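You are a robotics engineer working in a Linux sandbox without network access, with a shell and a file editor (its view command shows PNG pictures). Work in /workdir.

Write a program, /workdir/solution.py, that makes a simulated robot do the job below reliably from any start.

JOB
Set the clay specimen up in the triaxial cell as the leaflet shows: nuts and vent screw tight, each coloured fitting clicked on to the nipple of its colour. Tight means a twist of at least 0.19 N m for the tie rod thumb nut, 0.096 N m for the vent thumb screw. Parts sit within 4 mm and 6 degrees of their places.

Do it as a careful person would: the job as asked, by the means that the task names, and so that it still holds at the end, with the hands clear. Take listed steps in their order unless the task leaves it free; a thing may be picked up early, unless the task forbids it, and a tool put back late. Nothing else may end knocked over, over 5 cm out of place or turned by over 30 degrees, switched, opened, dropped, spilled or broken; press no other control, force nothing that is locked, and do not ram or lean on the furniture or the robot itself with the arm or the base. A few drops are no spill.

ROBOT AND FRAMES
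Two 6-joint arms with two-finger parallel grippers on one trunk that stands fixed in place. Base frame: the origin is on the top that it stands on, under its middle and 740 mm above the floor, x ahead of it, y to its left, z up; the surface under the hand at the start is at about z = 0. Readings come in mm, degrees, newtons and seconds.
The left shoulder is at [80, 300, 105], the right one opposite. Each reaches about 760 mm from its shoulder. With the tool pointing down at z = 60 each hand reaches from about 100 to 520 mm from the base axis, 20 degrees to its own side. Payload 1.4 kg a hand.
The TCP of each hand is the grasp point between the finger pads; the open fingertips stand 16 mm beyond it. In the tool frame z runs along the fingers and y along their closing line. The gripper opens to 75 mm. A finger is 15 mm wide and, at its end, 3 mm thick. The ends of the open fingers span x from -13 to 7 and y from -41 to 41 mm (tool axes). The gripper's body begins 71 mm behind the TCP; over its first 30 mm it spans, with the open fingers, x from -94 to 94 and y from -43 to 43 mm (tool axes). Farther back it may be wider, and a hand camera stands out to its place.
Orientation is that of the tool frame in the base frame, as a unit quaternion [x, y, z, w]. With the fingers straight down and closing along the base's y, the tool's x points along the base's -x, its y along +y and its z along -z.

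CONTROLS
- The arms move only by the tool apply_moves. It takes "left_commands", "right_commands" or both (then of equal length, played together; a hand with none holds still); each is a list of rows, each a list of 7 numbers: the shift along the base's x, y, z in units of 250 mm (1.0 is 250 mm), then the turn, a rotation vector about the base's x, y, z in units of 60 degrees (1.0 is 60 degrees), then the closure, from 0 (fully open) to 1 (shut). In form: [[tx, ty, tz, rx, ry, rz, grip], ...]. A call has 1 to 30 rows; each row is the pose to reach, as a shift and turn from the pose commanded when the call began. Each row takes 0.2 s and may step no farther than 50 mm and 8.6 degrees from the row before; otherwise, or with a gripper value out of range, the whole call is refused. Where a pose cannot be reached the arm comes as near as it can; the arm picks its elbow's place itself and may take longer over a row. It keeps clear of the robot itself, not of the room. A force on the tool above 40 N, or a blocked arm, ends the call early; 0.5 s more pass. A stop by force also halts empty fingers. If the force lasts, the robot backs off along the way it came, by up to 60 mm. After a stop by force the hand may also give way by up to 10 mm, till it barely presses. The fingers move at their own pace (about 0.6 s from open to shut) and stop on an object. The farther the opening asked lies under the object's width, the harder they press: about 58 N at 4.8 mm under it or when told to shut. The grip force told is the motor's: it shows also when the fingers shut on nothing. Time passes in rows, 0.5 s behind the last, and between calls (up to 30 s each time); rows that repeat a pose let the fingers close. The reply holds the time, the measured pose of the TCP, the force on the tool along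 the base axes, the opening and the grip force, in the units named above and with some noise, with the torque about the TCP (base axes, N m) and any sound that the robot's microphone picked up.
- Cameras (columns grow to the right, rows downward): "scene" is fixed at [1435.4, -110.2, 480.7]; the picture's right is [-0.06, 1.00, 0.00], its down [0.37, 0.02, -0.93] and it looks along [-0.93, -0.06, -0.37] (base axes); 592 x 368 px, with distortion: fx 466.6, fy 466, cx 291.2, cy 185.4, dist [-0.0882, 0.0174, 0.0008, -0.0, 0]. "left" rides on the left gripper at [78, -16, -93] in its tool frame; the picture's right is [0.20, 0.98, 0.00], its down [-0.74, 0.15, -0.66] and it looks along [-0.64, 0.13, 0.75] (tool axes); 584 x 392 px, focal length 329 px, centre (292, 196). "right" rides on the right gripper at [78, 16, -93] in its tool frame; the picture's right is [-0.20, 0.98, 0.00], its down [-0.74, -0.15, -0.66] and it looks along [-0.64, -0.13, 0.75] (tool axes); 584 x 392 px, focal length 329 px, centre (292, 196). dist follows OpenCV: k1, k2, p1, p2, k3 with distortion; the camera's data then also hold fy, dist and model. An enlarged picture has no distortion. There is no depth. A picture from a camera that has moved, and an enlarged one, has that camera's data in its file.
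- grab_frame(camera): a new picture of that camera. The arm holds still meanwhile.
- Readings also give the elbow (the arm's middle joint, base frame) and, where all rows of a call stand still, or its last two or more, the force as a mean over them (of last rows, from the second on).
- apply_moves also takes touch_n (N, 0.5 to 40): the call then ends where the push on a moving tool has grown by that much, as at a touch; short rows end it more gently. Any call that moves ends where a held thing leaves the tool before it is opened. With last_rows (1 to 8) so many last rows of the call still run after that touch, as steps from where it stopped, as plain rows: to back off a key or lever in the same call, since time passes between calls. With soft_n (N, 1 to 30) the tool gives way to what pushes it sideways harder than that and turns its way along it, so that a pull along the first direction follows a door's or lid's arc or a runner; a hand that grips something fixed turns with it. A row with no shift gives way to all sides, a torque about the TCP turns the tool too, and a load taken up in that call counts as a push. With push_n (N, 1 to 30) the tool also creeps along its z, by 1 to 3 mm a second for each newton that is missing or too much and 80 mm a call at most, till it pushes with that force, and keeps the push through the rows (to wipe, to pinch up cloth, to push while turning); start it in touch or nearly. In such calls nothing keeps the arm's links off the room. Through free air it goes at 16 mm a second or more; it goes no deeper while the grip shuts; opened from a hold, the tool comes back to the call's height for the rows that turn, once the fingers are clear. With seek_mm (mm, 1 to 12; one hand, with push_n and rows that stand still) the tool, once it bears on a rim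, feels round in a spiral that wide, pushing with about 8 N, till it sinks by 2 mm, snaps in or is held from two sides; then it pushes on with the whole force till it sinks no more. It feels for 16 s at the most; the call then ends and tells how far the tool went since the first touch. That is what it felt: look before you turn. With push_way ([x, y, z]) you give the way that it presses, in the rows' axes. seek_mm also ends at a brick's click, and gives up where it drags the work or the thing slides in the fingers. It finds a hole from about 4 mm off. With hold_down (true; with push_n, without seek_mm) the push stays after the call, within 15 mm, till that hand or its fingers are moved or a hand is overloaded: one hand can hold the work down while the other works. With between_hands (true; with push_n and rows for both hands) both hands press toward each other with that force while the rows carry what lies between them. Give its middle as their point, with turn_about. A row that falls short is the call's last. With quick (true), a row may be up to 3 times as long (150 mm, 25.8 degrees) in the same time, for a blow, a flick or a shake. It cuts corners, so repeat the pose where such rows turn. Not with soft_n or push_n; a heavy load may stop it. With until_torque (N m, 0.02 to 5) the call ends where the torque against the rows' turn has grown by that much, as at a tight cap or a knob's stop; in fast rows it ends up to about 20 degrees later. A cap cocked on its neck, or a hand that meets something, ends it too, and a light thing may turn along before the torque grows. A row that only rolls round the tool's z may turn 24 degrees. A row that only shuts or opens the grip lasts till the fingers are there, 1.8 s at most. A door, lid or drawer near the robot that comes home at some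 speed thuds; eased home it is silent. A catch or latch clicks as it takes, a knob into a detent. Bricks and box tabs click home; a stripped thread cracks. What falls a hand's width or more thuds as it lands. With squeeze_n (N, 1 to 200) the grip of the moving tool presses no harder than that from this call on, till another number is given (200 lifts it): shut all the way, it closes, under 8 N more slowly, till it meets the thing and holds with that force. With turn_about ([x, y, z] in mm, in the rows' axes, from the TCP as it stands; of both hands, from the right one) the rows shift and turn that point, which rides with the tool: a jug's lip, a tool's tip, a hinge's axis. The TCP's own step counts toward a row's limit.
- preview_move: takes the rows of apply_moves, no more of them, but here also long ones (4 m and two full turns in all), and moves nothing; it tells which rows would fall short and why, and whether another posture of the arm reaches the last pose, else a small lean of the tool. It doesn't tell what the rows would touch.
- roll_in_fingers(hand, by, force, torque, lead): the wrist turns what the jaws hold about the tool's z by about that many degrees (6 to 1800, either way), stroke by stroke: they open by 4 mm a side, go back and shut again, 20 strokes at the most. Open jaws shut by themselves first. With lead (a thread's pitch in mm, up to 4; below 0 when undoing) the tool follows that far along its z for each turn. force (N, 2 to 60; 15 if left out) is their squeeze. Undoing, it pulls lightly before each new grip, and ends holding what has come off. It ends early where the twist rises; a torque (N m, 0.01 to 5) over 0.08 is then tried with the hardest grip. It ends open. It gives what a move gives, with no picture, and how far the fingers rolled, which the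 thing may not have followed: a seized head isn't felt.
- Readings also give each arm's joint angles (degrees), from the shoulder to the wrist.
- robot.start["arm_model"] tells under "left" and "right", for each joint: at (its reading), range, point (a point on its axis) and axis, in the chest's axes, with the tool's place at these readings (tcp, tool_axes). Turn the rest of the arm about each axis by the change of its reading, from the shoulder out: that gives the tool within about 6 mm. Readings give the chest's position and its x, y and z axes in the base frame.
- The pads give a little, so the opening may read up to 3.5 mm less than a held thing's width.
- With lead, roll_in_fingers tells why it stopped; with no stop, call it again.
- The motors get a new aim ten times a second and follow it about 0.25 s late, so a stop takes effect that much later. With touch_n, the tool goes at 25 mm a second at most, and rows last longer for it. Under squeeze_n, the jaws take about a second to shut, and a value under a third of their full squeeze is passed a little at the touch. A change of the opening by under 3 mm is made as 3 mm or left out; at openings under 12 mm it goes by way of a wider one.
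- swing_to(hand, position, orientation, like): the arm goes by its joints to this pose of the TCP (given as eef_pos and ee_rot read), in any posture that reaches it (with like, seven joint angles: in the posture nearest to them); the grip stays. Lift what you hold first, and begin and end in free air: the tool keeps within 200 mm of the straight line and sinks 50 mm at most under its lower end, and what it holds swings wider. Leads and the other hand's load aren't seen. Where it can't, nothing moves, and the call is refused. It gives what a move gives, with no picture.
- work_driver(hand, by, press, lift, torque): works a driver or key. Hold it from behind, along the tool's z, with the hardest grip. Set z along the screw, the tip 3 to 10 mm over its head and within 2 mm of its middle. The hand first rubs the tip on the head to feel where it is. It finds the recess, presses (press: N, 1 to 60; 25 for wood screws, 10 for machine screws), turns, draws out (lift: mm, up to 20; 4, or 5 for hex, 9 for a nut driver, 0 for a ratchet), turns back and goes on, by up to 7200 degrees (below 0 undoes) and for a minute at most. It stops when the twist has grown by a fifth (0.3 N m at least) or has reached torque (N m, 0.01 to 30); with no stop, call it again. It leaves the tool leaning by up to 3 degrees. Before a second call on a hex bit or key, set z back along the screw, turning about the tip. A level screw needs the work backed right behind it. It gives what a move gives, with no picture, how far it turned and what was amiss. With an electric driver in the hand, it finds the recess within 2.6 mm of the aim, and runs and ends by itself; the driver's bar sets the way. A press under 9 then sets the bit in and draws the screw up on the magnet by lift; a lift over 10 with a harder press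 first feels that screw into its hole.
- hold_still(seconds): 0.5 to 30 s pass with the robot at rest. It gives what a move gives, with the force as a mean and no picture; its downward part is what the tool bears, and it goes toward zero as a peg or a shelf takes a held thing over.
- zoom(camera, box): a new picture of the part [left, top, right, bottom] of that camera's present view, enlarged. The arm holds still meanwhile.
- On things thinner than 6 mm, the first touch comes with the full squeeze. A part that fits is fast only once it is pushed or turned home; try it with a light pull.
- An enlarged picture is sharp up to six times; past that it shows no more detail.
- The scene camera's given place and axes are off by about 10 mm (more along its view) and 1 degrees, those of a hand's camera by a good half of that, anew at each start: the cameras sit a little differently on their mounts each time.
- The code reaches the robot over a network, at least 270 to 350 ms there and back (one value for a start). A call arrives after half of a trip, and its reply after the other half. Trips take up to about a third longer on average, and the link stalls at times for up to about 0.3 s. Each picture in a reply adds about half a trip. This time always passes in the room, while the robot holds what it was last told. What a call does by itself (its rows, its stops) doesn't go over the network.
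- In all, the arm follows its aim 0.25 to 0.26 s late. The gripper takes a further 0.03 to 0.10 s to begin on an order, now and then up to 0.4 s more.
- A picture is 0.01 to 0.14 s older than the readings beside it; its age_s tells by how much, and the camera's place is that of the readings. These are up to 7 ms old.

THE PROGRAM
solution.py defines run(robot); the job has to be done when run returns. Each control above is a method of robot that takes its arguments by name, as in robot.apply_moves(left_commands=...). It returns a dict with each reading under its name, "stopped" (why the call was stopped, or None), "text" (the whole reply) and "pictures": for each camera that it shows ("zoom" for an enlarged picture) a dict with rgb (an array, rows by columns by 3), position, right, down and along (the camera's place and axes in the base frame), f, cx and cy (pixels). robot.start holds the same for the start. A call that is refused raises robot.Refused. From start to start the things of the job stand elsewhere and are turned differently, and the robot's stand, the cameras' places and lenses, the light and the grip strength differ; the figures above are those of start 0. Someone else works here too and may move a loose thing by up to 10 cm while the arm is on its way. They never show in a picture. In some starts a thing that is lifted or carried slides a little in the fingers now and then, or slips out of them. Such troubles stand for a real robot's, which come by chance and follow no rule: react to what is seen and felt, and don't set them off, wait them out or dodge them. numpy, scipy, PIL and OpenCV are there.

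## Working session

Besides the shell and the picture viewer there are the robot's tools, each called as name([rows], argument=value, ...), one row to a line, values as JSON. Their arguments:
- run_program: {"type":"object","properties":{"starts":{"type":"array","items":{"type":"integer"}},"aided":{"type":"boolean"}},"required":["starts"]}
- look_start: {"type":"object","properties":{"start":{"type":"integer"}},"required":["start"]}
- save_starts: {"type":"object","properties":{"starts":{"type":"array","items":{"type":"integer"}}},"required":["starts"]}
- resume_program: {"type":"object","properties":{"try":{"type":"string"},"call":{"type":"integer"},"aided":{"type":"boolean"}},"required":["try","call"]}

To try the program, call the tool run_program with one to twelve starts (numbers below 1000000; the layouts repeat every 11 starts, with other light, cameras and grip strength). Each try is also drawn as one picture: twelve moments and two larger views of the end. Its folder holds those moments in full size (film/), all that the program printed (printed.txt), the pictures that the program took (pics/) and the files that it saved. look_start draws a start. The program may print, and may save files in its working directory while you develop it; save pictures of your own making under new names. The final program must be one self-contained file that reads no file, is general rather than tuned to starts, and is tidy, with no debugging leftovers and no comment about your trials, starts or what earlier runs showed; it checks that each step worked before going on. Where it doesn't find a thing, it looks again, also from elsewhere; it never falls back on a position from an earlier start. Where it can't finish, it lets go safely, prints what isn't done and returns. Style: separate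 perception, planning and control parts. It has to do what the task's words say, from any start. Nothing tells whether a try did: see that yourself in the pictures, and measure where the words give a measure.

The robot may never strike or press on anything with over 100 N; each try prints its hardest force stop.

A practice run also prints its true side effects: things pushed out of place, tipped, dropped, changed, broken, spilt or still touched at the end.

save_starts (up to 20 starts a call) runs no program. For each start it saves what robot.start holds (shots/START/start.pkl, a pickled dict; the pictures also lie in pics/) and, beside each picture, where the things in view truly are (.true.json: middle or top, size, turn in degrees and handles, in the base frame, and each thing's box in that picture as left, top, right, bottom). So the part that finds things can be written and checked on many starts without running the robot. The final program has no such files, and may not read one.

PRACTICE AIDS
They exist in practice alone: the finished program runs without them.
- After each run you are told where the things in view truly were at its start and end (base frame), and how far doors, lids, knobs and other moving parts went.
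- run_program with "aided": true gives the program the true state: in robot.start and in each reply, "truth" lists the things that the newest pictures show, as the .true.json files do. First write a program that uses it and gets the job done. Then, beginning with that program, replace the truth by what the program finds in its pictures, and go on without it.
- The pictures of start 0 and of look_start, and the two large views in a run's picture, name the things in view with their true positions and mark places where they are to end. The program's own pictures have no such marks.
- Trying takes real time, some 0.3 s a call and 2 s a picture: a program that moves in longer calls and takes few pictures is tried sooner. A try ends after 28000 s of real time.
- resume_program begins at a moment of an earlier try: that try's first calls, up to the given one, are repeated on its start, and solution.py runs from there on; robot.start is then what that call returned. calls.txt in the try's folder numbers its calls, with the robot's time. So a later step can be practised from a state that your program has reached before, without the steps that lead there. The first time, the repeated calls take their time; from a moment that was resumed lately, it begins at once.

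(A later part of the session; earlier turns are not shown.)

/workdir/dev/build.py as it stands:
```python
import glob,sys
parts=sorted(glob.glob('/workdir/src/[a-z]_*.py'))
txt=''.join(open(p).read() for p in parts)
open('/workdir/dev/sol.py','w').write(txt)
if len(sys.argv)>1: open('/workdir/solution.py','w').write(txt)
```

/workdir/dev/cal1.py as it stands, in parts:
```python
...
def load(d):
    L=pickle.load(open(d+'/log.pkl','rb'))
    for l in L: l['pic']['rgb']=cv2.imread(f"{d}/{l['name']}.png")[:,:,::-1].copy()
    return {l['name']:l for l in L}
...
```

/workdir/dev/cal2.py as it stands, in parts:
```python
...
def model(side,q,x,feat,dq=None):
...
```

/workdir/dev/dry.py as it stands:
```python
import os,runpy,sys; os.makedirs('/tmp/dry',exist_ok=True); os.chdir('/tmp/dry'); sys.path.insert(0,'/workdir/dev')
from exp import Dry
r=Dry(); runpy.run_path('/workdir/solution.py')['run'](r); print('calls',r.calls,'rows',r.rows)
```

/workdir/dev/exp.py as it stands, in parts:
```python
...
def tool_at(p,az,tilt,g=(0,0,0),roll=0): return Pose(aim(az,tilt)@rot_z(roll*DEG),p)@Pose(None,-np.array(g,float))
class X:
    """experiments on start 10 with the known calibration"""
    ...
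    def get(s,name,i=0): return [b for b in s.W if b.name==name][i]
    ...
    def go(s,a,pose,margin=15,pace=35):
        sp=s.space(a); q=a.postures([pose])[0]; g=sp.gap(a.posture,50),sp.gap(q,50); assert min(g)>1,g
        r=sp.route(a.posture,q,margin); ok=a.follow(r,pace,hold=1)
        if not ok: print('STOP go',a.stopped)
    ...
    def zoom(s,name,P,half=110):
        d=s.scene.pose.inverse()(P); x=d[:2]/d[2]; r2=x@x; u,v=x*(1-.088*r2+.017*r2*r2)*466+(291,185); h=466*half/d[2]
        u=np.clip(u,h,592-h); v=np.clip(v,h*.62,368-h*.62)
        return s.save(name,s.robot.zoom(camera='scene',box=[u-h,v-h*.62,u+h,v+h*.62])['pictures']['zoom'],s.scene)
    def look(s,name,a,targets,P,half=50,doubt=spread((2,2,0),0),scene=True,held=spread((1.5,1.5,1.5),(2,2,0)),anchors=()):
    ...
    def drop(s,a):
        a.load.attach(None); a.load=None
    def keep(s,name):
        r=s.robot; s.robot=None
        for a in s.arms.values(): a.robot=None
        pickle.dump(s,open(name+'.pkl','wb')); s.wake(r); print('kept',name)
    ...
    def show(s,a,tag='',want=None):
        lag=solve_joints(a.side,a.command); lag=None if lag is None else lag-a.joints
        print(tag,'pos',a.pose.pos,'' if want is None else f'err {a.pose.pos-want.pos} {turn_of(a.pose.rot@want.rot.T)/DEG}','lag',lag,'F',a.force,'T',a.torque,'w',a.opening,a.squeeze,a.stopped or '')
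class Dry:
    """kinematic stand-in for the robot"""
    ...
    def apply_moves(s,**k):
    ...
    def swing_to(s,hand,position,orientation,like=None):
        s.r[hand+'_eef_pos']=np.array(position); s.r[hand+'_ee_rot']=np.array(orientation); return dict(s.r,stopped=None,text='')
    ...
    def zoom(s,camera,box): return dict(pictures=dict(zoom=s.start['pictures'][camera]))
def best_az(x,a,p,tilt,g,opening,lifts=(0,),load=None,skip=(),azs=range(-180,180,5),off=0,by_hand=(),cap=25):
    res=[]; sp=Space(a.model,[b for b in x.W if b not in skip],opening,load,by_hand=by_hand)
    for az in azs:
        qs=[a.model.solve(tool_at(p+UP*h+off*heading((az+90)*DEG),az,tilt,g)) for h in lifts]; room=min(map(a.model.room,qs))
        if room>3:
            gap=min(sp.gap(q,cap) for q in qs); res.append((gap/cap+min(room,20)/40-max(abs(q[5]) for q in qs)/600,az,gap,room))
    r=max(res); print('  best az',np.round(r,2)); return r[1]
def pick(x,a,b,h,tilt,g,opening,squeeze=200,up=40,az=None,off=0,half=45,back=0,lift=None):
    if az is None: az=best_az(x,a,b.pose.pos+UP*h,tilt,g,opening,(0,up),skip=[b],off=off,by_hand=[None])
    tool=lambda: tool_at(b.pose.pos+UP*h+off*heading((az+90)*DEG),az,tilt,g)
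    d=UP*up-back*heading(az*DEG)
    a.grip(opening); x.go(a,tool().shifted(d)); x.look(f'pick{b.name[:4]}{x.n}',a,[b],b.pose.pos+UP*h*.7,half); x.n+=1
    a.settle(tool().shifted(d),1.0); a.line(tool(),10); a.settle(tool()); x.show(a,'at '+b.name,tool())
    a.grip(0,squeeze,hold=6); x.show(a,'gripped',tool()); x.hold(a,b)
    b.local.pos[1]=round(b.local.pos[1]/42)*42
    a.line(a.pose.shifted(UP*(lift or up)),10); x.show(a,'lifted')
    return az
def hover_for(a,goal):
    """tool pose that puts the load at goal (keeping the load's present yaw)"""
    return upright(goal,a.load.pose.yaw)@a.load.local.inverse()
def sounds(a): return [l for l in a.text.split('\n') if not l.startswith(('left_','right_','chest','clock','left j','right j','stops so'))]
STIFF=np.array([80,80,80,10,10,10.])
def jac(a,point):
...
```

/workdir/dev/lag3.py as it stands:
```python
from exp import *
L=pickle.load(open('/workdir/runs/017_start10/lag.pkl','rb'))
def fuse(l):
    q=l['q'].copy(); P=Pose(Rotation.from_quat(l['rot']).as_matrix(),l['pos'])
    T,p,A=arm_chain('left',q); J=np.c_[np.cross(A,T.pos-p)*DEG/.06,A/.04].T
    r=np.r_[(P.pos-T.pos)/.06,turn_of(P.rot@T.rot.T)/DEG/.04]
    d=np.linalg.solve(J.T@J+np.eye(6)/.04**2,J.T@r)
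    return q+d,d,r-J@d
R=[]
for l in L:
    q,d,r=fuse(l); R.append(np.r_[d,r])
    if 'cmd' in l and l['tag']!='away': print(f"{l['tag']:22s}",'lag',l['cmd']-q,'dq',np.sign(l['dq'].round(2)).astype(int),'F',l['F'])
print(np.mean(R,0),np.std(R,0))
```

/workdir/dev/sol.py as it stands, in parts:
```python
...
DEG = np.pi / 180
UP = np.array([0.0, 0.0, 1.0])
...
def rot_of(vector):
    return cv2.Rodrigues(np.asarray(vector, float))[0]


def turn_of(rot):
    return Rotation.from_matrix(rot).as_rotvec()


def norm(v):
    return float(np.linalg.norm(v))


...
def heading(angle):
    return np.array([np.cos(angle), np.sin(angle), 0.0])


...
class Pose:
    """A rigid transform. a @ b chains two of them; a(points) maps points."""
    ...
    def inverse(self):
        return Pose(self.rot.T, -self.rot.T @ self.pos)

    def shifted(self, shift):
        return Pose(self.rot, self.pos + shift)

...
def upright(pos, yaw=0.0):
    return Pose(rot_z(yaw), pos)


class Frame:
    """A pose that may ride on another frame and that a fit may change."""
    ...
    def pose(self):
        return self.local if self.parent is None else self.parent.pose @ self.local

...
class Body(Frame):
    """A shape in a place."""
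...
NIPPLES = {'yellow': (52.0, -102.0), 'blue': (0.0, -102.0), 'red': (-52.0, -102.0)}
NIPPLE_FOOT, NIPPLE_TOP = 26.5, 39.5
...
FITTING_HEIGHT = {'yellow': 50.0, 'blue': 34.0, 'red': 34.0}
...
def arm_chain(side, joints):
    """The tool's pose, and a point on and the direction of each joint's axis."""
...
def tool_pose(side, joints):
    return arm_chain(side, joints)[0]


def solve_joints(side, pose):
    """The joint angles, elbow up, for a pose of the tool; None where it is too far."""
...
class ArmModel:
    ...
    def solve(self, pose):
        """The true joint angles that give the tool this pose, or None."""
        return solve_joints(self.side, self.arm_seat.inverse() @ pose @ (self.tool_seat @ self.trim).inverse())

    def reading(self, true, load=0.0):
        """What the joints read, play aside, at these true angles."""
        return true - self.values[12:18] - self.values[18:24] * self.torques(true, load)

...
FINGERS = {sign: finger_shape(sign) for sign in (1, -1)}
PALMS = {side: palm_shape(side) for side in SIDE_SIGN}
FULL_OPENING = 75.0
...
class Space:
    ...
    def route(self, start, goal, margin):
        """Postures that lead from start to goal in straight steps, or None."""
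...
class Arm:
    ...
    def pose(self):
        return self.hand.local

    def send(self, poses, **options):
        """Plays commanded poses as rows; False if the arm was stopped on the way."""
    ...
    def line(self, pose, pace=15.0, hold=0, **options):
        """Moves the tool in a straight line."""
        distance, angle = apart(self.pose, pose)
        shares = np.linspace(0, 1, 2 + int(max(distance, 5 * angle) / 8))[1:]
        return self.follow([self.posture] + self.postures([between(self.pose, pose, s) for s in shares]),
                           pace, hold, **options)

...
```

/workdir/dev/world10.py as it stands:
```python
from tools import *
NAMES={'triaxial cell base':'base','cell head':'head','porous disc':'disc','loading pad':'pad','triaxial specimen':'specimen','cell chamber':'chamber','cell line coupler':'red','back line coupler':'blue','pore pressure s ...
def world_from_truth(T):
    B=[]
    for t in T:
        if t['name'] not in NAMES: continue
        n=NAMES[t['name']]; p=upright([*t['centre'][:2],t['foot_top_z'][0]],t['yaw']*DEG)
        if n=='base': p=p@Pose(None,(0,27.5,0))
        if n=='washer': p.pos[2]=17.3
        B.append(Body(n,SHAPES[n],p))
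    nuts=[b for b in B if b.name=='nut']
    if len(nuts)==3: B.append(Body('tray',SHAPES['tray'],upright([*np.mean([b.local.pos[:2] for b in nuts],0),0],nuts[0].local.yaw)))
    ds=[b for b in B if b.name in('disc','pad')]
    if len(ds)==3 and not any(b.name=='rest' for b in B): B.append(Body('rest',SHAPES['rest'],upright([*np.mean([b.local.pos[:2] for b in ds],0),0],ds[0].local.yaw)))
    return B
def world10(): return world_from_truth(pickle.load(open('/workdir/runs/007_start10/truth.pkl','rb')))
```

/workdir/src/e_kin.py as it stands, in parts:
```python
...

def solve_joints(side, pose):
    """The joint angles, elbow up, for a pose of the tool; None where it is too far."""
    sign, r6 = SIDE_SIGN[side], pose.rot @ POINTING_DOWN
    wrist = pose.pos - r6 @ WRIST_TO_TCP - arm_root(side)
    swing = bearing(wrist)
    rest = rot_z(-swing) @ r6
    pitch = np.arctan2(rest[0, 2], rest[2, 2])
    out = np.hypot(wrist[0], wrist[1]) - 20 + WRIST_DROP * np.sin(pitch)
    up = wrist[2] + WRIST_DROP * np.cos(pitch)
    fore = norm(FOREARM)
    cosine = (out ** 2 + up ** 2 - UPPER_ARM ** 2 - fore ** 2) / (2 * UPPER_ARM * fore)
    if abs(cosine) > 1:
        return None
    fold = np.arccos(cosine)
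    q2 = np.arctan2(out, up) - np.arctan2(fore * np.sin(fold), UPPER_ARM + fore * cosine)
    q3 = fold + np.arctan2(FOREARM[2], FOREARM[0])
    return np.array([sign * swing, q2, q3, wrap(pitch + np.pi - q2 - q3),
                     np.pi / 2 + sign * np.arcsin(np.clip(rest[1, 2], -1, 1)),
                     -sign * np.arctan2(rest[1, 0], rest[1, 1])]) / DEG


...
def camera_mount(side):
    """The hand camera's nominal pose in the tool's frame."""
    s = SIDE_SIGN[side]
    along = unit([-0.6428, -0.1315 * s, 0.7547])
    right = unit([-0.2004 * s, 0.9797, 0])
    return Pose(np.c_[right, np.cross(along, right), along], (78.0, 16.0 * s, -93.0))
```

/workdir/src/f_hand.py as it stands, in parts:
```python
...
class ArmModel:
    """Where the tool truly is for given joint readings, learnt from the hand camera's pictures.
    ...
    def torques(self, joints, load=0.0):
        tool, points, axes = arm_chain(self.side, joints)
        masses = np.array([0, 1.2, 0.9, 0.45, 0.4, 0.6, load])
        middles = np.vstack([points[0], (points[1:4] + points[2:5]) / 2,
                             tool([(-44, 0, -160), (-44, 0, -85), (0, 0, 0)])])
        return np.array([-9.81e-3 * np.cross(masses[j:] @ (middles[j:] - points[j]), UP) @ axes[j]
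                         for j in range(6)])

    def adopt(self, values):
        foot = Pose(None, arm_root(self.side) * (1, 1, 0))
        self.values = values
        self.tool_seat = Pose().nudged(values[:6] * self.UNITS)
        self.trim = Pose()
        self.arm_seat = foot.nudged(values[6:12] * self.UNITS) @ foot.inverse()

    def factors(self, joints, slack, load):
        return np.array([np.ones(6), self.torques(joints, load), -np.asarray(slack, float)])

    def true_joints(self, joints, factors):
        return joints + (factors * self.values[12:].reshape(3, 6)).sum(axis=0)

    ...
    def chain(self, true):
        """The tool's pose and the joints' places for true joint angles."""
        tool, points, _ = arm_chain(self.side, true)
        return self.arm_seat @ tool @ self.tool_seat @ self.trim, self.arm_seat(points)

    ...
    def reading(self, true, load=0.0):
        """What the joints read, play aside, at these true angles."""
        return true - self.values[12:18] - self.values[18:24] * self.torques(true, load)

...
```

```bash
cd /workdir/dev; export OMP_NUM_THREADS=1; cat > lag4.py <<'EOF'
from exp import *
exec(open('lag3.py').read().split('R=[]')[0])
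X_=[];Y=[]
for l in L:
    if 'cmd' not in l or l['tag']=='away': continue
    q,d,r=fuse(l); T,P,A=arm_chain('left',q); J=np.c_[np.cross(A,T.pos-P)/1000,A]
    tau=-J@np.r_[l['F'],l['T']]/STIFF/DEG; lag=l['cmd']-q
    X_.append(lag);Y.append(tau)
    C=tool_pose('left',l['cmd'])
    if l['tag'][:2] in('j1','j3'): print(f"{l['tag']:12s}",lag,tau,'poserr',T.pos-C.pos)
X_=np.array(X_);Y=np.array(Y)
for j in range(6): print(j,np.corrcoef(X_[:,j],Y[:,j])[0,1],np.polyfit(X_[:,j],Y[:,j],1),np.std(Y[:,j]-X_[:,j]))
EOF
python3 lag4.py; python3 - <<'EOF'
import pickle,numpy as np,sys
sys.path.insert(0,'/workdir/dev')
from exp import *
L=pickle.load(open('/workdir/runs/016_start10/lag.pkl','rb'))
for l in L[66:]: print(l['ax'],l['s'],l['pos'],l['cmd']-l['q'])
EOF
```

```text
j1 2 1 -1    [ 0.16 -0.49 -0.13 -0.05  0.21  0.11] [-0.13 -0.14  0.13  1.69  0.34  0.07] poserr [ 0.15  0.73 -4.38]
j1 2 1 1     [ 0.07  0.58 -0.25  0.13 -0.    0.01] [ 0.13 -0.15 -0.27 -1.39 -0.38  0.36] poserr [-0.46  0.92  2.93]
j1 2 1 -1    [ 0.1  -0.41 -0.06 -0.16  0.07 -0.02] [ 0.29  0.23  0.51  2.9  -0.99  0.4 ] poserr [-0.09  0.74 -3.56]
j1 2 1 1     [ 0.01  0.52 -0.18  0.13 -0.07 -0.  ] [-0.17 -0.01 -0.51 -3.79  0.85 -0.2 ] poserr [-0.31  0.55  2.95]
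j1 2 4 -1    [ 0.18 -0.6   0.29 -0.24  0.05 -0.08] [-0.17  0.18  0.92  6.09  0.28 -0.25] poserr [ 1.13  0.63 -2.98]
j1 2 4 1     [ 0.07  0.39 -0.02  0.18  0.02 -0.09] [ 0.08 -0.24 -0.52 -2.88 -0.12  0.18] poserr [0.44 0.14 2.93]
j1 2 4 -1    [ 0.05 -0.57 -0.04 -0.12 -0.04 -0.08] [-0.27 -0.13 -0.12 -0.25  0.8  -0.32] poserr [ 0.12  0.44 -4.55]
j1 2 4 1     [ 0.03  0.49 -0.34  0.33 -0.06 -0.1 ] [ 0.12 -0.1  -0.3  -1.85 -0.36  0.14] poserr [-0.08  0.47  2.03]
j1 1.2 1 -1  [-0.   -0.36 -0.2   0.25 -0.03 -0.09] [-0.03 -0.27 -0.42 -1.92  0.22  0.07] poserr [ 0.49 -0.32 -3.44]
j1 1.2 1 1   [ 0.13  0.52 -0.21  0.19  0.04 -0.12] [ 0.04  0.4   0.34  0.74 -0.15  0.22] poserr [0.1  0.91 2.84]
j1 1.2 1 -1  [ 0.1  -0.54 -0.15  0.05  0.06 -0.14] [-0.26 -0.06  0.01  0.27  0.8  -0.28] poserr [ 0.4   0.36 -4.66]
j1 1.2 1 1   [ 0.07  0.54 -0.08  0.04  0.04 -0.09] [ 0.02  0.08  0.04 -0.17 -0.   -0.13] poserr [-0.3   0.65  3.45]
j1 3 8 -1    [ 0.04 -0.57  0.09 -0.07 -0.06 -0.08] [ 0.1   0.17  0.1   0.07 -0.33  0.09] poserr [ 0.64  0.04 -3.7 ]
j1 3 8 1     [ 0.03  0.56 -0.17  0.24 -0.15 -0.02] [-0.13  0.39  0.41  1.25  0.34 -0.21] poserr [0.24 0.62 3.44]
j1 3 8 -1    [ 0.02 -0.38 -0.04 -0.08 -0.01 -0.1 ] [-0.09 -0.23 -0.04  0.64  0.25 -0.31] poserr [-0.08  0.16 -3.08]
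j1 3 8 1     [ 0.    0.64 -0.38  0.35  0.02 -0.11] [-0.23  0.01 -0.03 -0.28  0.72 -0.18] poserr [-0.48  0.18  2.96]
j3 2 1 -1    [ 0.14  0.11 -0.07 -0.22  0.02 -0.18] [-0.16 -0.1  -0.48 -3.36  0.56 -0.03] poserr [-0.52  1.42  0.06]
j3 2 1 1     [ 0.05  0.08 -0.09  0.12 -0.08 -0.11] [-0.03 -0.03 -0.25 -1.74  0.    0.25] poserr [0.37 0.33 0.24]
j3 2 1 -1    [ 0.05  0.12 -0.32 -0.25 -0.04 -0.18] [ 0.02 -0.28 -0.31 -1.25  0.02 -0.01] poserr [-1.62  1.56 -1.36]
j3 2 1 1     [ 0.07  0.15 -0.15  0.49  0.04 -0.1 ] [ 0.04  0.1   0.24  1.47 -0.08  0.27] poserr [ 1.3  -0.45  0.93]
j3 2 4 -1    [ 0.1   0.05 -0.28  0.14  0.01 -0.15] [-0.01  0.07  0.08  0.28  0.03 -0.19] poserr [-0.04  0.74 -1.05]
j3 2 4 1     [ 0.05  0.05 -0.03  0.11 -0.08 -0.09] [ 0.24 -0.06 -0.38 -2.62 -0.8   0.17] poserr [0.53 0.25 0.35]
j3 2 4 -1    [ 0.08  0.11 -0.25 -0.05 -0.02 -0.05] [ 0.09  0.15  0.3   1.57 -0.3   0.3 ] poserr [-0.62  1.14 -0.74]
j3 2 4 1     [ 0.01  0.02 -0.07  0.31 -0.09  0.05] [ 0.15 -0.13 -0.08 -0.   -0.56  0.18] poserr [ 1.01 -0.24  0.25]
j3 1.2 1 -1  [ 0.05  0.05 -0.27 -0.16  0.   -0.07] [-0.1  -0.36 -0.62 -3.04  0.29  0.05] poserr [-1.12  1.19 -1.46]
j3 1.2 1 1   [-0.    0.01 -0.19  0.13 -0.07 -0.08] [ 0.2  -0.26 -0.65 -3.68 -0.53  0.3 ] poserr [-0.03  0.2  -0.85]
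j3 1.2 1 -1  [ 0.02  0.08 -0.25 -0.16 -0.05 -0.09] [-0.31 -0.02  0.12  0.97  1.03 -0.37] poserr [-1.21  1.08 -1.15]
j3 1.2 1 1   [ 0.03  0.03 -0.14  0.43 -0.06 -0.05] [-0.05  0.38  0.27  0.4   0.14 -0.04] poserr [ 1.18 -0.37  0.04]
j3 3 8 -1    [ 0.09 -0.09  0.26 -0.75  0.03 -0.17] [-0.01 -0.26 -0.39 -1.81 -0.07 -0.09] poserr [-1.36  1.51 -0.27]
j3 3 8 1     [-0.    0.1  -0.42  0.69 -0.13 -0.06] [-0.15 -0.32 -0.32 -1.07  0.52 -0.19] poserr [ 1.13 -0.39 -0.76]
j3 3 8 -1    [-0.06  0.04 -0.04 -0.16 -0.15 -0.22] [ 0.27  0.19  0.3   1.4  -0.78  0.03] poserr [-0.74  0.3  -0.16]
j3 3 8 1     [-0.02  0.08 -0.28  0.42  0.03  0.02] [ 0.28  0.08  0.38  2.41 -1.12  0.27] poserr [ 0.39 -0.54 -0.45]
0 0.2964333314805747 [0.31 0.01] 0.19904997840489547
1 -0.06198952499567897 [-0.05 -0.03] 0.41311268700284015
2 0.2645380104333396 [0.52 0.01] 0.4480976940642532
3 -0.04175019046617543 [-0.39 -0.29] 2.7705484681216443
4 -0.05545485813146573 [-0.13 -0.05] 0.6063417018635981
5 0.20244826132345747 [0.3  0.02] 0.2514041714921668
2 0.0 [ 0.46 -0.46 -0.5 ] [-0.01 -0.15  0.09  0.05 -0.03 -0.15]
2 0.5 [ 0.46 -0.46 -0.5 ] [-0.01 -0.14 -0.03  0.16 -0.03 -0.15]
2 1.0 [ 0.16 -0.16 -0.6 ] [ 0.02 -0.13 -0.15  0.17  0.03 -0.15]
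2 1.5 [-0.04 -0.36 -0.4 ] [-0.02 -0.12 -0.23  0.24  0.01 -0.18]
2 2.0 [-0.04 -0.36 -0.4 ] [-0.02 -0.11 -0.36  0.36  0.01 -0.18]
2 2.5 [-0.04 -0.16 -0.1 ] [ 0.   -0.07 -0.45  0.42  0.02 -0.16]
2 3.0 [-0.34 -0.16 -0.  ] [-0.05 -0.16 -0.38  0.28 -0.06 -0.2 ]
2 3.5 [-0.34 -0.16 -0.  ] [-0.05 -0.15 -0.5   0.4  -0.06 -0.2 ]
2 4.0 [ 0.06 -0.36  2.6 ] [-0.03 -0.04 -0.26  0.29 -0.04 -0.17]
2 3.5 [-0.04 -0.56  2.7 ] [-0.06 -0.06 -0.09  0.15 -0.06 -0.2 ]
2 3.0 [-0.44 -1.36  2.7 ] [-0.16  0.05 -0.2   0.31 -0.05 -0.27]
2 2.5 [ 0.06 -0.86  2.2 ] [-0.08 -0.14  0.13  0.   -0.07 -0.22]
2 2.0 [-0.54 -1.26  2.1 ] [-0.18 -0.1   0.17 -0.09 -0.09 -0.2 ]
2 1.5 [ 0.06 -0.36  2.  ] [-0.03 -0.07  0.22 -0.15 -0.04 -0.17]
2 1.0 [-0.14  0.24  0.2 ] [ 0.01 -0.17  0.14 -0.22 -0.03 -0.14]
2 0.5 [-0.14  0.24  0.2 ] [ 0.01 -0.18  0.26 -0.34 -0.03 -0.14]
2 0.0 [-0.24  0.14 -1.1 ] [-0.01 -0.16  0.06 -0.15 -0.04 -0.16]
2 -0.5 [ 0.16  0.14 -1.4 ] [ 0.05 -0.09 -0.05  0.04  0.01 -0.23]
2 -1.0 [-0.04  0.04 -1.2 ] [ 0.02 -0.08  0.1  -0.13  0.03 -0.14]
2 -1.5 [-0.24 -0.16 -1.6 ] [-0.01 -0.08  0.12 -0.15  0.01 -0.18]
2 -2.0 [-0.34 -0.26 -1.9 ] [-0.06 -0.22  0.41 -0.45 -0.07 -0.21]
2 -2.5 [-0.64 -0.26 -2.7 ] [-0.08 -0.16  0.26 -0.36 -0.08 -0.23]
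2 -3.0 [-0.14 -0.26 -2.7 ] [-0.02 -0.11  0.26 -0.26  0.01 -0.18]
2 -3.5 [-0.44 -0.26 -2.9 ] [-0.09 -0.11  0.34 -0.39 -0.13 -0.21]
2 -4.0 [-0.44 -0.36 -4.6 ] [-0.08 -0.21  0.24 -0.29 -0.08 -0.22]
2 -3.5 [-0.44 -0.36 -4.7 ] [-0.08 -0.2   0.09 -0.15 -0.08 -0.22]
2 -3.0 [-0.54 -0.56 -4.6 ] [-0.11 -0.21  0.01 -0.07 -0.09 -0.25]
2 -2.5 [-0.34 -0.26 -4.6 ] [-0.06 -0.19 -0.12  0.06 -0.07 -0.21]
2 -2.0 [-0.54 -0.26 -4.6 ] [-0.08 -0.15 -0.3   0.19 -0.08 -0.22]
2 -1.5 [-0.44 -0.26 -4.5 ] [-0.07 -0.16 -0.37  0.27 -0.07 -0.21]
2 -1.0 [ 0.16 -0.06 -3.  ] [ 0.03 -0.11 -0.27  0.27  0.03 -0.14]
2 -0.5 [ 0.06 -0.16 -2.9 ] [ 0.01 -0.1  -0.37  0.36  0.02 -0.15]
2 0.0 [-0.24 -0.16 -2.3 ] [-0.06 -0.09 -0.34  0.28 -0.11 -0.19]
```

```bash
cd /workdir; cat > solution.py <<'EOF'
import sys; sys.path.insert(0,'/workdir/dev')
from exp import *
def run(robot):
    x=X(robot); a=x.L; rng=np.random.default_rng(1); res={}
    def cmd(q,n=1,hold=0):
        q0=solve_joints('left',a.command); a.send([tool_pose('left',q0+(q-q0)*(i+1)/n) for i in range(n)]+[tool_pose('left',q)]*hold)
    for p,az,t in (((480,60,60),-30,30),((400,30,220),-35,30),((400,30,250),-35,45)):
        x.go(a,Pose(aim(az,t),p).shifted(UP*20))
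        for rep in range(4):
            for mode in ('cart','wrist','wrist+take','j2'):
                G=Pose(aim(az,t),p+rng.normal(size=3)*5)
                a.line(G.shifted(UP*25+rng.normal(size=3)*5),15); a.line(G.shifted(UP*9),6)
                bias=np.zeros(6); errs=[]
                q0=solve_joints('left',a.command)
                for k,h in enumerate([9,9,9,8,7,6,5,4,3,2,1,0]):
                    T,P,A=arm_chain('left',a.joints); J=np.c_[np.cross(A,T.pos-P)*DEG,A].T
                    miss=G.pos-a.pose.pos; miss[2]=0
                    want=a.model.reading(a.model.solve(G.shifted(UP*h)))
                    if mode=='cart': bias+=0.6*np.linalg.solve(J,np.r_[miss,0,0,0])
                    else:
                        dq=np.linalg.solve(J[:2,3:5],miss[:2])
                        if mode=='wrist': bias[3:5]+=0.6*dq
                        else:
                            lag=(solve_joints('left',a.command)-a.joints)[3:5]
                            take=np.where(np.abs(dq)>.06,np.sign(dq)*np.maximum(0,.08-np.sign(dq)*lag),0) if mode=='wrist+take' else 0
                            bias[3:5]+=(0.5 if mode=='wrist+take' else .8)*dq+.5*take
                    if mode=='j2':
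                        if k==0: w0=want
                        s=np.linalg.solve(J[:3][:,[1,3,4]],[0,0,h-9]); want=w0.copy(); want[[1,3,4]]+=s
                    cmd(want+bias); errs.append(a.pose.pos-G.pos-UP*h)
                res.setdefault((p,mode),[]).append(errs)
    for k,v in res.items():
        v=np.array(v); print(k,'lat rms per step',np.sqrt((v[:,:,:2]**2).sum(2).mean(0)).round(1),'z last',v[:,-1,2].round(1))
EOF
export OMP_NUM_THREADS=1; timeout 200 python3 dev/dry.py | tail -1
```

```text
calls 675 rows 858
```

run_program(starts=[10])

```text
start 10: the program ran to its end; ended at 789 s after 675 calls; force stops 0; side effects: none; picture: runs/018_start10/film.png
truly, at the start (base frame, mm): triaxial cell base middle [409.0, -94.0, 99.0], turned 145.0 degrees; porous disc middle [815.0, -264.0, 20.0], turned 128.0 degrees; porous disc middle [772.0, -209.0, 20.0], turned 128.0 degrees; triaxial specimen middle [648.0, -73.0, 38.0], turned 166.0 degrees; loading pad middle [729.0, -154.0, 24.0], turned 128.0 degrees; cell chamber middle [545.0, -268.0, 71.0], turned 119.0 degrees; cell head middle [668.0, -375.0, 18.0], turned 141.0 degrees; loading ram middle [123.0, 129.0, 53.0], turned 121.0 degrees; tie rod thumb nut middle [217.0, -26.0, 16.0], turned 121.0 degrees; tie rod thumb nut middle [186.0, 25.0, 16.0], turned 121.0 degrees; tie rod thumb nut middle [155.0, 76.0, 16.0], turned 121.0 degrees; vent thumb screw middle [183.0, 166.0, 35.0], turned 121.0 degrees; cell line coupler middle [400.0, 222.0, 17.0], turned 120.0 degrees; back line coupler middle [493.0, 89.0, 17.0], turned 119.0 degrees; pore pressure sensor middle [453.0, 174.0, 25.0], turned 161.0 degrees; leaflet middle [466.0, -519.0, 133.0], turned 124.0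 degrees
truly, at the end (base frame, mm): triaxial cell base middle [409.0, -94.0, 99.0], turned 145.0 degrees; porous disc middle [815.0, -264.0, 20.0], turned 128.0 degrees; porous disc middle [772.0, -209.0, 20.0], turned 128.0 degrees; triaxial specimen middle [648.0, -73.0, 38.0], turned 166.0 degrees; loading pad middle [729.0, -154.0, 24.0], turned 128.0 degrees; cell chamber middle [545.0, -268.0, 71.0], turned 119.0 degrees; cell head middle [668.0, -375.0, 18.0], turned 141.0 degrees; loading ram middle [123.0, 129.0, 53.0], turned 121.0 degrees; tie rod thumb nut middle [217.0, -26.0, 16.0], turned 121.0 degrees; tie rod thumb nut middle [186.0, 25.0, 16.0], turned 121.0 degrees; tie rod thumb nut middle [155.0, 76.0, 16.0], turned 121.0 degrees; vent thumb screw middle [183.0, 166.0, 35.0], turned 121.0 degrees; cell line coupler middle [400.0, 222.0, 17.0], turned 120.0 degrees; back line coupler middle [493.0, 89.0, 17.0], turned 119.0 degrees; pore pressure sensor middle [453.0, 174.0, 25.0], turned 161.0 degrees; leaflet middle [466.0, -519.0, 133.0], turned 124.0 degrees
((480, 60, 60), 'cart') lat rms per step [1.5 0.9 0.7 0.5 0.8 1.3 0.7 0.7 0.8 0.8 0.7 0.5] z last [1.4 3.5 3.4 0.5]
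((480, 60, 60), 'wrist') lat rms per step [1.8 0.7 0.6 0.5 0.7 0.7 1.1 0.5 0.6 0.6 0.7 0.4] z last [2.8 1.2 1.7 1. ]
((480, 60, 60), 'wrist+take') lat rms per step [1.5 0.6 0.8 0.5 0.7 0.6 0.8 0.9 1.2 1.  0.6 0.7] z last [2.7 0.8 3.7 1.9]
((480, 60, 60), 'j2') lat rms per step [1.4 0.7 0.6 0.9 1.  0.7 0.4 0.4 1.  0.8 0.6 0.5] z last [3.5 1.8 3.4 3. ]
((400, 30, 220), 'cart') lat rms per step [1.5 0.7 0.5 0.5 0.7 0.8 0.8 0.7 0.5 0.3 0.3 0.5] z last [-1.5 -1.3 -1.9 -0.5]
((400, 30, 220), 'wrist') lat rms per step [0.7 0.6 0.4 0.4 0.5 0.6 0.4 0.7 0.3 0.3 0.4 0.3] z last [-1.7 -1.4 -0.9 -1.5]
((400, 30, 220), 'wrist+take') lat rms per step [1.4 0.8 0.7 0.5 1.  1.  0.5 0.7 0.6 0.4 0.7 0.4] z last [-0.8 -1.5 -1.8 -1.1]
((400, 30, 220), 'j2') lat rms per step [1.1 0.3 0.2 0.5 0.5 0.4 0.5 0.3 0.4 0.4 0.6 0.3] z last [3.4 2.1 3.  2.3]
((400, 30, 250), 'cart') lat rms per step [1.7 1.1 0.6 0.5 0.8 1.  1.  0.5 0.6 0.5 0.6 0.7] z last [-1.8 -1.7 -1.4 -2. ]
((400, 30, 250), 'wrist') lat rms per step [1.2 0.8 0.5 0.5 0.6 0.6 0.5 1.2 0.9 0.6 0.5 0.3] z last [-0.3 -0.1 -1.4  1.2]
((400, 30, 250), 'wrist+take') lat rms per step [1.1 0.8 0.5 0.5 0.4 0.6 0.4 0.6 0.6 0.8 0.6 0.5] z last [ 0.9 -1.6 -0.2 -0.1]
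((400, 30, 250), 'j2') lat rms per step [0.9 0.4 0.4 0.4 0.6 0.7 0.5 0.5 0.7 0.6 0.5 0.5] z last [2.  2.5 2.8 2.4]
```

```bash
cd /workdir; cat > src/h_arm.py <<'EOF'


# =====================================================================================
# Control
# =====================================================================================
class Trouble(Exception):
    """A step did not work out."""


def between(a, b, share):
    """A pose on the straight way from a to b."""
    return Pose(rot_of(share * turn_of(b.rot @ a.rot.T)) @ a.rot, a.pos + share * (b.pos - a.pos))


def apart(a, b):
    """The distance and the angle in degrees between two poses."""
    return norm(a.pos - b.pos), norm(turn_of(a.rot @ b.rot.T)) / DEG


class Arm:
    """Moves one arm to true poses and keeps the frames of its hand up to date.

    The joints are springs, so a force is made by aiming past the wanted posture.
    """
    PLAY = np.array([0.13, 0.05, 0.05, 0.05, 0.05, 0.05])
    STIFFNESS = np.array([80.0, 80, 80, 10, 10, 10]) * DEG
    FRICTION = np.array([0.15, 0.4, 0.15, 0.25, 0.25, 0.15])

    def __init__(self, robot, side):
        self.robot, self.side = robot, side
        self.model = ArmModel(side)
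        self.hand = Frame(Pose())
        self.camera = Frame(camera_mount(side), self.hand)
        self.fingers = [Body('finger', FINGERS[sign], Pose(), self.hand) for sign in FINGERS]
        self.palm = Body('palm', PALMS[side], Pose(), self.hand)
        self.load, self.weight, self.push = None, 0.0, np.zeros(6)
        self.closure, self.slack, self.joints = 0.0, np.zeros(6), None
        self.bias = np.zeros(6)
        self.note(robot.start)
        self.aim, self.in_step = self.joints, False

    def note(self, reply):
        def value(name):
            return np.array(reply[f'{self.side}_{name}'], float)

        self.read = Pose(Rotation.from_quat(value('ee_rot')).as_matrix(), value('eef_pos'))
        joints = np.delete(value('joint angles'), 2)
        rough = tool_pose(self.side, joints)
        slopes = levers(self.side, joints, rough.pos).T * [[1000 * DEG], [1000 * DEG], [1000 * DEG], [1], [1], [1]]
        miss = np.r_[self.read.pos - rough.pos, turn_of(self.read.rot @ rough.rot.T) / DEG]
        joints += np.linalg.solve(slopes.T @ slopes + np.eye(6), slopes.T @ miss)
        if self.joints is not None:
            self.slack = np.clip(self.slack + (joints - self.joints) / self.PLAY, -1, 1)
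        self.joints = joints
        self.force = value('mean force' if f'{self.side}_mean force' in reply else 'ft_force')
        self.torque, self.opening, self.squeeze = value('ft_torque'), value('gripper_width'), value('gripper_force')
        self.stopped, self.text = reply.get('stopped'), reply.get('text', '')
        for finger, sign in zip(self.fingers, FINGERS):
            finger.local = Pose(None, (0, sign * self.opening / 2, 0))
        self.locate()

    def locate(self):
        self.factors = self.model.factors(self.joints, self.slack, self.weight)
        self.factors[1] -= self.push
        self.posture = self.model.true_joints(self.joints, self.factors)
        self.hand.local = self.model.chain(self.posture)[0]

    @property
    def pose(self):
        return self.hand.local

    @property
    def lag(self):
        return self.aim - self.joints

    def play(self, aims, closures=None, **options):
        """Plays joint aims as rows; False if the arm was stopped on the way."""
        closures = [self.closure] * len(aims) if closures is None else closures
        for first in range(0, len(aims), 30):
            start, rows = tool_pose(self.side, self.aim), []
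            for aim_, self.closure in zip(aims[first:first + 30], closures[first:]):
                pose = tool_pose(self.side, aim_)
                rows.append([*((pose.pos - start.pos) / 250), *(turn_of(pose.rot @ start.rot.T) / (60 * DEG)),
                             self.closure])
            self.note(self.robot.apply_moves(**{self.side + '_commands': rows}, **options))
            self.aim = self.joints if self.stopped else aim_
            if self.stopped:
                self.in_step = False
                return False
        return True

    def paced(self, aims, pace):
        """Rows about `pace` millimetres apart that lead from the present aim through the given ones."""
        way = [self.aim]
        for aim_ in aims:
            way += list(np.linspace(way[-1], aim_, 2 + int(np.abs(aim_ - way[-1]).max() / 1.5))[1:])
        poses = [tool_pose(self.side, aim_) for aim_ in way]
        marks = np.cumsum([0] + [max(distance, 5.5 * angle) + 1e-9 for distance, angle in map(apart, poses, poses[1:])])
        places = np.linspace(0, marks[-1], 2 + int(marks[-1] / pace))[1:]
        return list(np.transpose([np.interp(places, marks, column) for column in np.transpose(way)]))

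    def resync(self):
        """After a stop the robot's aim is unknown; a swing in free air sets it anew."""
        if not self.in_step:
            pose = tool_pose(self.side, self.joints)
            self.aim, self.in_step = self.joints, True
            self.note(self.robot.swing_to(hand=self.side, position=pose.pos.tolist(),
                                          orientation=Rotation.from_matrix(pose.rot).as_quat().tolist(),
                                          like=np.insert(self.joints, 2, 0).tolist()))

    def aim_for(self, posture):
        """The aim at which the arm stands in a true posture, bearing its load and its push."""
        bearing_ = levers(self.side, posture, tool_pose(self.side, posture)(self.grasped()))[:, 2] * 9.81 * self.weight
        return (self.model.reading(posture, self.weight) + self.model.give * self.push
                + (bearing_ + self.push) / self.STIFFNESS + self.bias)

    def grasped(self):
        """The middle of the load in the tool's frame."""
        return self.load.local(self.load.shape.middle) if self.load else np.zeros(3)

    def postures(self, poses):
        found = [self.model.solve(pose) for pose in poses]
        if min(map(self.model.room, found)) < -1:
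            raise Trouble(f'the {self.side} arm does not reach that far')
        return found

    def follow(self, postures, pace, hold=0, **options):
        """Goes through true postures, ending a little past the last to make up for friction."""
        self.bias = np.zeros(6)
        aims = [self.aim_for(posture) for posture in postures]
        self.bias = self.FRICTION * np.clip(aims[-1] - (aims[-2] if len(aims) > 1 else self.aim), -1, 1)
        rows = self.paced(aims[:-1] + [aims[-1] + self.bias], pace)
        return self.play(rows + rows[-1:] * hold, **options)

    def line(self, pose, pace=15.0, hold=0, **options):
        """Moves the tool in a straight line."""
        distance, angle = apart(self.pose, pose)
        shares = np.linspace(0, 1, 2 + int(max(distance, 5 * angle) / 10))[1:]
        return self.follow(self.postures([between(self.pose, pose, s) for s in shares]), pace, hold, **options)

    def steer(self, pose, point, rise=0.0):
        """One step towards a pose that also draws a point of the tool's frame on to its vertical.

        The wrist does the drawing, as its friction is the least. `rise` is the share of the
        error in height that the shoulder makes up.
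        """
        miss = pose(point) - self.pose(point)
        slopes = levers(self.side, self.posture, tool_pose(self.side, self.posture)(point))[:, :3].T * 1000 * DEG
        self.bias[3:5] += 0.6 * np.linalg.solve(slopes[:2, 3:5], miss[:2])
        self.bias[1] += rise * miss[2] / slopes[2, 1]
        self.bias = np.clip(self.bias, -2, 2)
        return self.play(self.paced([self.aim_for(self.postures([pose])[0])], 10))

    def settle(self, pose, point=(0, 0, 0), within=0.6, height=1.5, tries=6):
        """Draws a point of the tool's frame to where it lies in a pose a few millimetres off."""
        for _ in range(tries):
            miss = pose(point) - self.pose(point)
            if norm(miss[:2]) < within and abs(miss[2]) < height or norm(miss) > 15:
                break
            self.steer(pose, point, 0.6 * (abs(miss[2]) > 0.7 * height))
        return norm(pose(point) - self.pose(point))

    def press(self, pose, point, force, twist=0.0, hold=1, **options):
        """Aims so that a point of the tool's frame, if held where it lies in the pose, bears this force."""
        posture = self.postures([pose])[0]
        self.push = levers(self.side, posture, tool_pose(self.side, posture)(point)) @ np.r_[force, 0, 0, twist]
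        rows = self.paced([self.aim_for(posture)], 12)
        return self.play(rows + rows[-1:] * hold, **options)

    def believe(self):
        """Keeps the correction that a fit made to the hand's frame, for the moves nearby."""
        self.model.trim = Pose()
        self.model.trim = self.model.chain(self.posture)[0].inverse() @ self.pose

    def grip(self, opening, squeeze=200, hold=3):
        self.closure = float(np.clip(1 - opening / FULL_OPENING, 0, 1))
        self.play([self.aim] * hold, squeeze_n=squeeze)
EOF
python3 - <<'EOF'
p='/workdir/src/e_kin.py'; s=open(p).read()
s=s.replace('''def solve_joints(side, pose):''','''def levers(side, joints, point):
    """For each joint, its torque per newton at a point and per newton metre."""
    _, points, axes = arm_chain(side, joints)
    return np.c_[np.cross(axes, point - points) / 1000, axes]


def solve_joints(side, pose):''')
open(p,'w').write(s)
p='/workdir/src/f_hand.py'; s=open(p).read()
s=s.replace("        self.values = values\n","        self.values, self.give = values, values[18:24]\n")
s=s.replace("self.values[18:24] * self.torques(true, load)","self.give * self.torques(true, load)")
open(p,'w').write(s)
p='/workdir/dev/exp.py'; s=open(p).read()
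s=s.replace("        lag=solve_joints(a.side,a.command); lag=None if lag is None else lag-a.joints\n","        lag=a.lag\n")
s=s.replace("r=sp.route(a.posture,q,margin); ok=a.follow(r,pace,hold=1)","a.resync(); r=sp.route(a.posture,q,margin); ok=a.follow(r,pace,hold=1)")
s=s[:s.index("STIFF=np")]+'''
def foot(a): return a.load.local.pos
def insert(x,a,spot,sink=3.0,name='',yaw=None,up=5,spiral=True):
    """lower the load's foot through spot (the entry point)"""
    T=lambda h: upright(spot+UP*h,a.load.pose.yaw if yaw is None else yaw)@a.load.local.inverse()
    G=T(0); P=foot(a); z=lambda: a.load.pose.pos[2]-spot[2]
    a.line(G.shifted(UP*up),6); a.settle(G.shifted(UP*up),P,0.5,3)
    h=up; tr=[]
    while z()>-sink and h>-sink-4:
        h-=1; a.steer(G.shifted(UP*h),P); tr.append(np.round(a.load.pose.pos-spot,1).tolist())
    print(' insert',name,tr)
    if z()>-sink+1 and spiral:
        here=G.shifted(UP*z()); a.bias[:]=0; a.press(here,P,(0,0,-3.5)); print('  pressed',a.load.pose.pos-spot)
        for k in range(6):
            if z()<-sink: break
            rows=[a.aim_for(a.postures([here.shifted((2+k+i/10)*heading(i*2*np.pi/10))])[0]) for i in range(10)]
            a.play(rows); print('  spiral',k,a.load.pose.pos-spot)
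    return z()<-sink+1,G
'''
open(p,'w').write(s)
EOF
python3 dev/build.py; sed -n 1,60p runs/015_start10/solution.py; grep -n "def torques" -A8 src/f_hand.py
```

```text
import sys; sys.path.insert(0,'/workdir/dev')
from exp import *
def run(robot):
    x=X(robot); a=x.L; base=x.get('base')
    for c in NIPPLES:
        b=x.get(c); h=FITTING_HEIGHT[c]-10; tilt=dict(yellow=25,blue=30,red=38)[c]; g=(0,0,2)
        pick(x,a,b,h,tilt,g,40)
        N=base.pose([*NIPPLES[c],NIPPLE_TOP])
        az=best_az(x,a,N+UP*(h-13),tilt,g,34,(0,30),skip=[b])
        x.go(a,tool_at(N+UP*(h+25),az,tilt,g),10)
        a.line(hover_for(a,N+UP*8),8)
        for k in range(2):
            x.look(f'{c}{k}',a,[],N,55,anchors=[base]); T=hover_for(a,N+UP*(6,2)[k]); a.settle(T,.3); x.show(a,'over',T)
        for f in (1,2,4,8,14,20,28,36):
            T=hover_for(a,np.r_[N[:2],b.pose.pos[2]-1]); press(a,T,b.pose.pos,[0,0,-f]); x.show(a,f'push{f}'); print('   foot',b.pose.pos-N,round(b.pose.lean/DEG,2),'tau',taus(a),sounds(a))
            if 'click' in a.text or a.stopped: break
        x.zoom(f'{c}_end',N)
        press(a,a.pose,b.pose.pos,[0,0,0]); x.show(a,'unloaded'); print('   foot',b.pose.pos-N)
        a.grip(34); x.drop(a); x.show(a,'open'); a.line(a.pose.shifted(UP*50)); x.zoom(f'{c}_free',N)
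    x.keep('s1')
48:    def torques(self, joints, load=0.0):
49-        tool, points, axes = arm_chain(self.side, joints)
50-        masses = np.array([0, 1.2, 0.9, 0.45, 0.4, 0.6, load])
51-        middles = np.vstack([points[0], (points[1:4] + points[2:5]) / 2,
52-                             tool([(-44, 0, -160), (-44, 0, -85), (0, 0, 0)])])
53-        return np.array([-9.81e-3 * np.cross(masses[j:] @ (middles[j:] - points[j]), UP) @ axes[j]
54-                         for j in range(6)])
55-
56-    def adopt(self, values):
```

```bash
cd /workdir; python3 - <<'EOF'
p='/workdir/src/h_arm.py'; s=open(p).read()
s=s.replace('''friction."""
        self.bias = np.zeros(6)
''','''friction."""
        self.bias, self.push = np.zeros(6), np.zeros(6)
''')
open(p,'w').write(s)
p='/workdir/dev/exp.py'; s=open(p).read()
s=s.replace("a.settle(tool().shifted(d),1.0); a.line(tool(),10); a.settle(tool());","a.line(tool().shifted(d*.6),10); a.line(tool(),8); a.settle(tool());")
open(p,'w').write(s)
EOF
python3 dev/build.py; cat > solution.py <<'EOF'
import sys; sys.path.insert(0,'/workdir/dev')
from exp import *
def run(robot):
    x=X(robot); a=x.L; base=x.get('base')
    for c in ('red','blue','yellow'):
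        b=x.get(c); h=FITTING_HEIGHT[c]-10; tilt=dict(yellow=25,blue=30,red=38)[c]; g=(0,0,2)
        pick(x,a,b,h,tilt,g,40)
        N=base.pose([*NIPPLES[c],NIPPLE_TOP])
        az=best_az(x,a,N+UP*(h-13),tilt,g,34,(0,30),skip=[b])
        x.go(a,tool_at(N+UP*(h+25),az,tilt,g),10)
        a.line(hover_for(a,N+UP*7),8)
        x.look(f'{c}0',a,[],N,55,anchors=[base])
        ok,G=insert(x,a,N,name=c); P=foot(a); a.bias[:]=0
        for f in (4,8,12,16,20,25,30,36):
            a.press(G.shifted(UP*(b.pose.pos[2]-N[2]-1)),P,[0,0,-f]); print(f'   push {f} foot',b.pose.pos-N,round(b.pose.lean/DEG,2),a.force,sounds(a))
            if 'click' in a.text or a.stopped: break
        x.zoom(f'{c}_end',N)
        a.press(a.pose,P,[0,0,0]); x.show(a,'unloaded'); print('   foot',b.pose.pos-N)
        T=a.pose; a.press(T,P,[0,0,4]); print('   pulled foot',b.pose.pos-N); a.press(T,P,[0,0,0])
        a.grip(34); x.drop(a); x.show(a,'open'); a.line(a.pose.shifted(UP*50)); x.zoom(f'{c}_free',N)
    x.keep('s1')
EOF
export OMP_NUM_THREADS=1; timeout 200 python3 dev/dry.py | tail -3 | cut -c1-300
```

```text
   push 20 foot [ -97.44   88.58 -322.21] 23.9 [0.2 0.1 0.1] ['']
   push 25 foot [-134.67  120.69 -426.73] 29.46 [0.2 0.1 0.1] ['']
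   push 30 foot [-179.66  159.3  -540.61] 35.42 [0.2 0.1 0.1] ['']Traceback (most recent call last):
  File "/workdir/dev/dry.py", line 3, in <module>
    r=Dry(); runpy.run_path('/workdir/solution.py')['run'](r); print('calls',r.calls,'rows',r.rows)
             ~~~~~~~~~~~~~~~~~~~~~~~~~~~~~~~~~~~~~~~~~~~~~^^^
  File "/workdir/solution.py", line 15, in run
    a.press(G.shifted(UP*(b.pose.pos[2]-N[2]-1)),P,[0,0,-f]); print(f'   push {f} foot',b.pose.pos-N,round(b.pose.lean/DEG,2),a.force,sounds(a))
    ~~~~~~~^^^^^^^^^^^^^^^^^^^^^^^^^^^^^^^^^^^^^^^^^^^^^^^^^
  File "/workdir/dev/sol.py", line 1072, in press
    posture = self.postures([pose])[0]
              ~~~~~~~~~~~~~^^^^^^^^
  File "/workdir/dev/sol.py", line 1031, in postures
    raise Trouble(f'the {self.side} arm does not reach that far')
sol.Trouble: the left arm does not reach that far
```

```bash
cd /workdir; cat > dev/dry.py <<'EOF'
import os,runpy,sys; os.makedirs('/tmp/dry',exist_ok=True); os.chdir('/tmp/dry'); sys.path.insert(0,'/workdir/dev')
from exp import Dry,Arm
Arm.STIFFNESS=Arm.STIFFNESS*1e4
r=Dry(); runpy.run_path('/workdir/solution.py')['run'](r); print('calls',r.calls,'rows',r.rows)
EOF
export OMP_NUM_THREADS=1; timeout 200 python3 dev/dry.py | tail -3 | cut -c1-300
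```

```text
open pos [409.2   -2.51  70.38]  lag [ 0.  0. -0.  0.  0.  0.] F [0.2 0.1 0.1] T [-0.02  0.02  0.03] w 34.0 0.1 
kept s1
calls 93 rows 233
```

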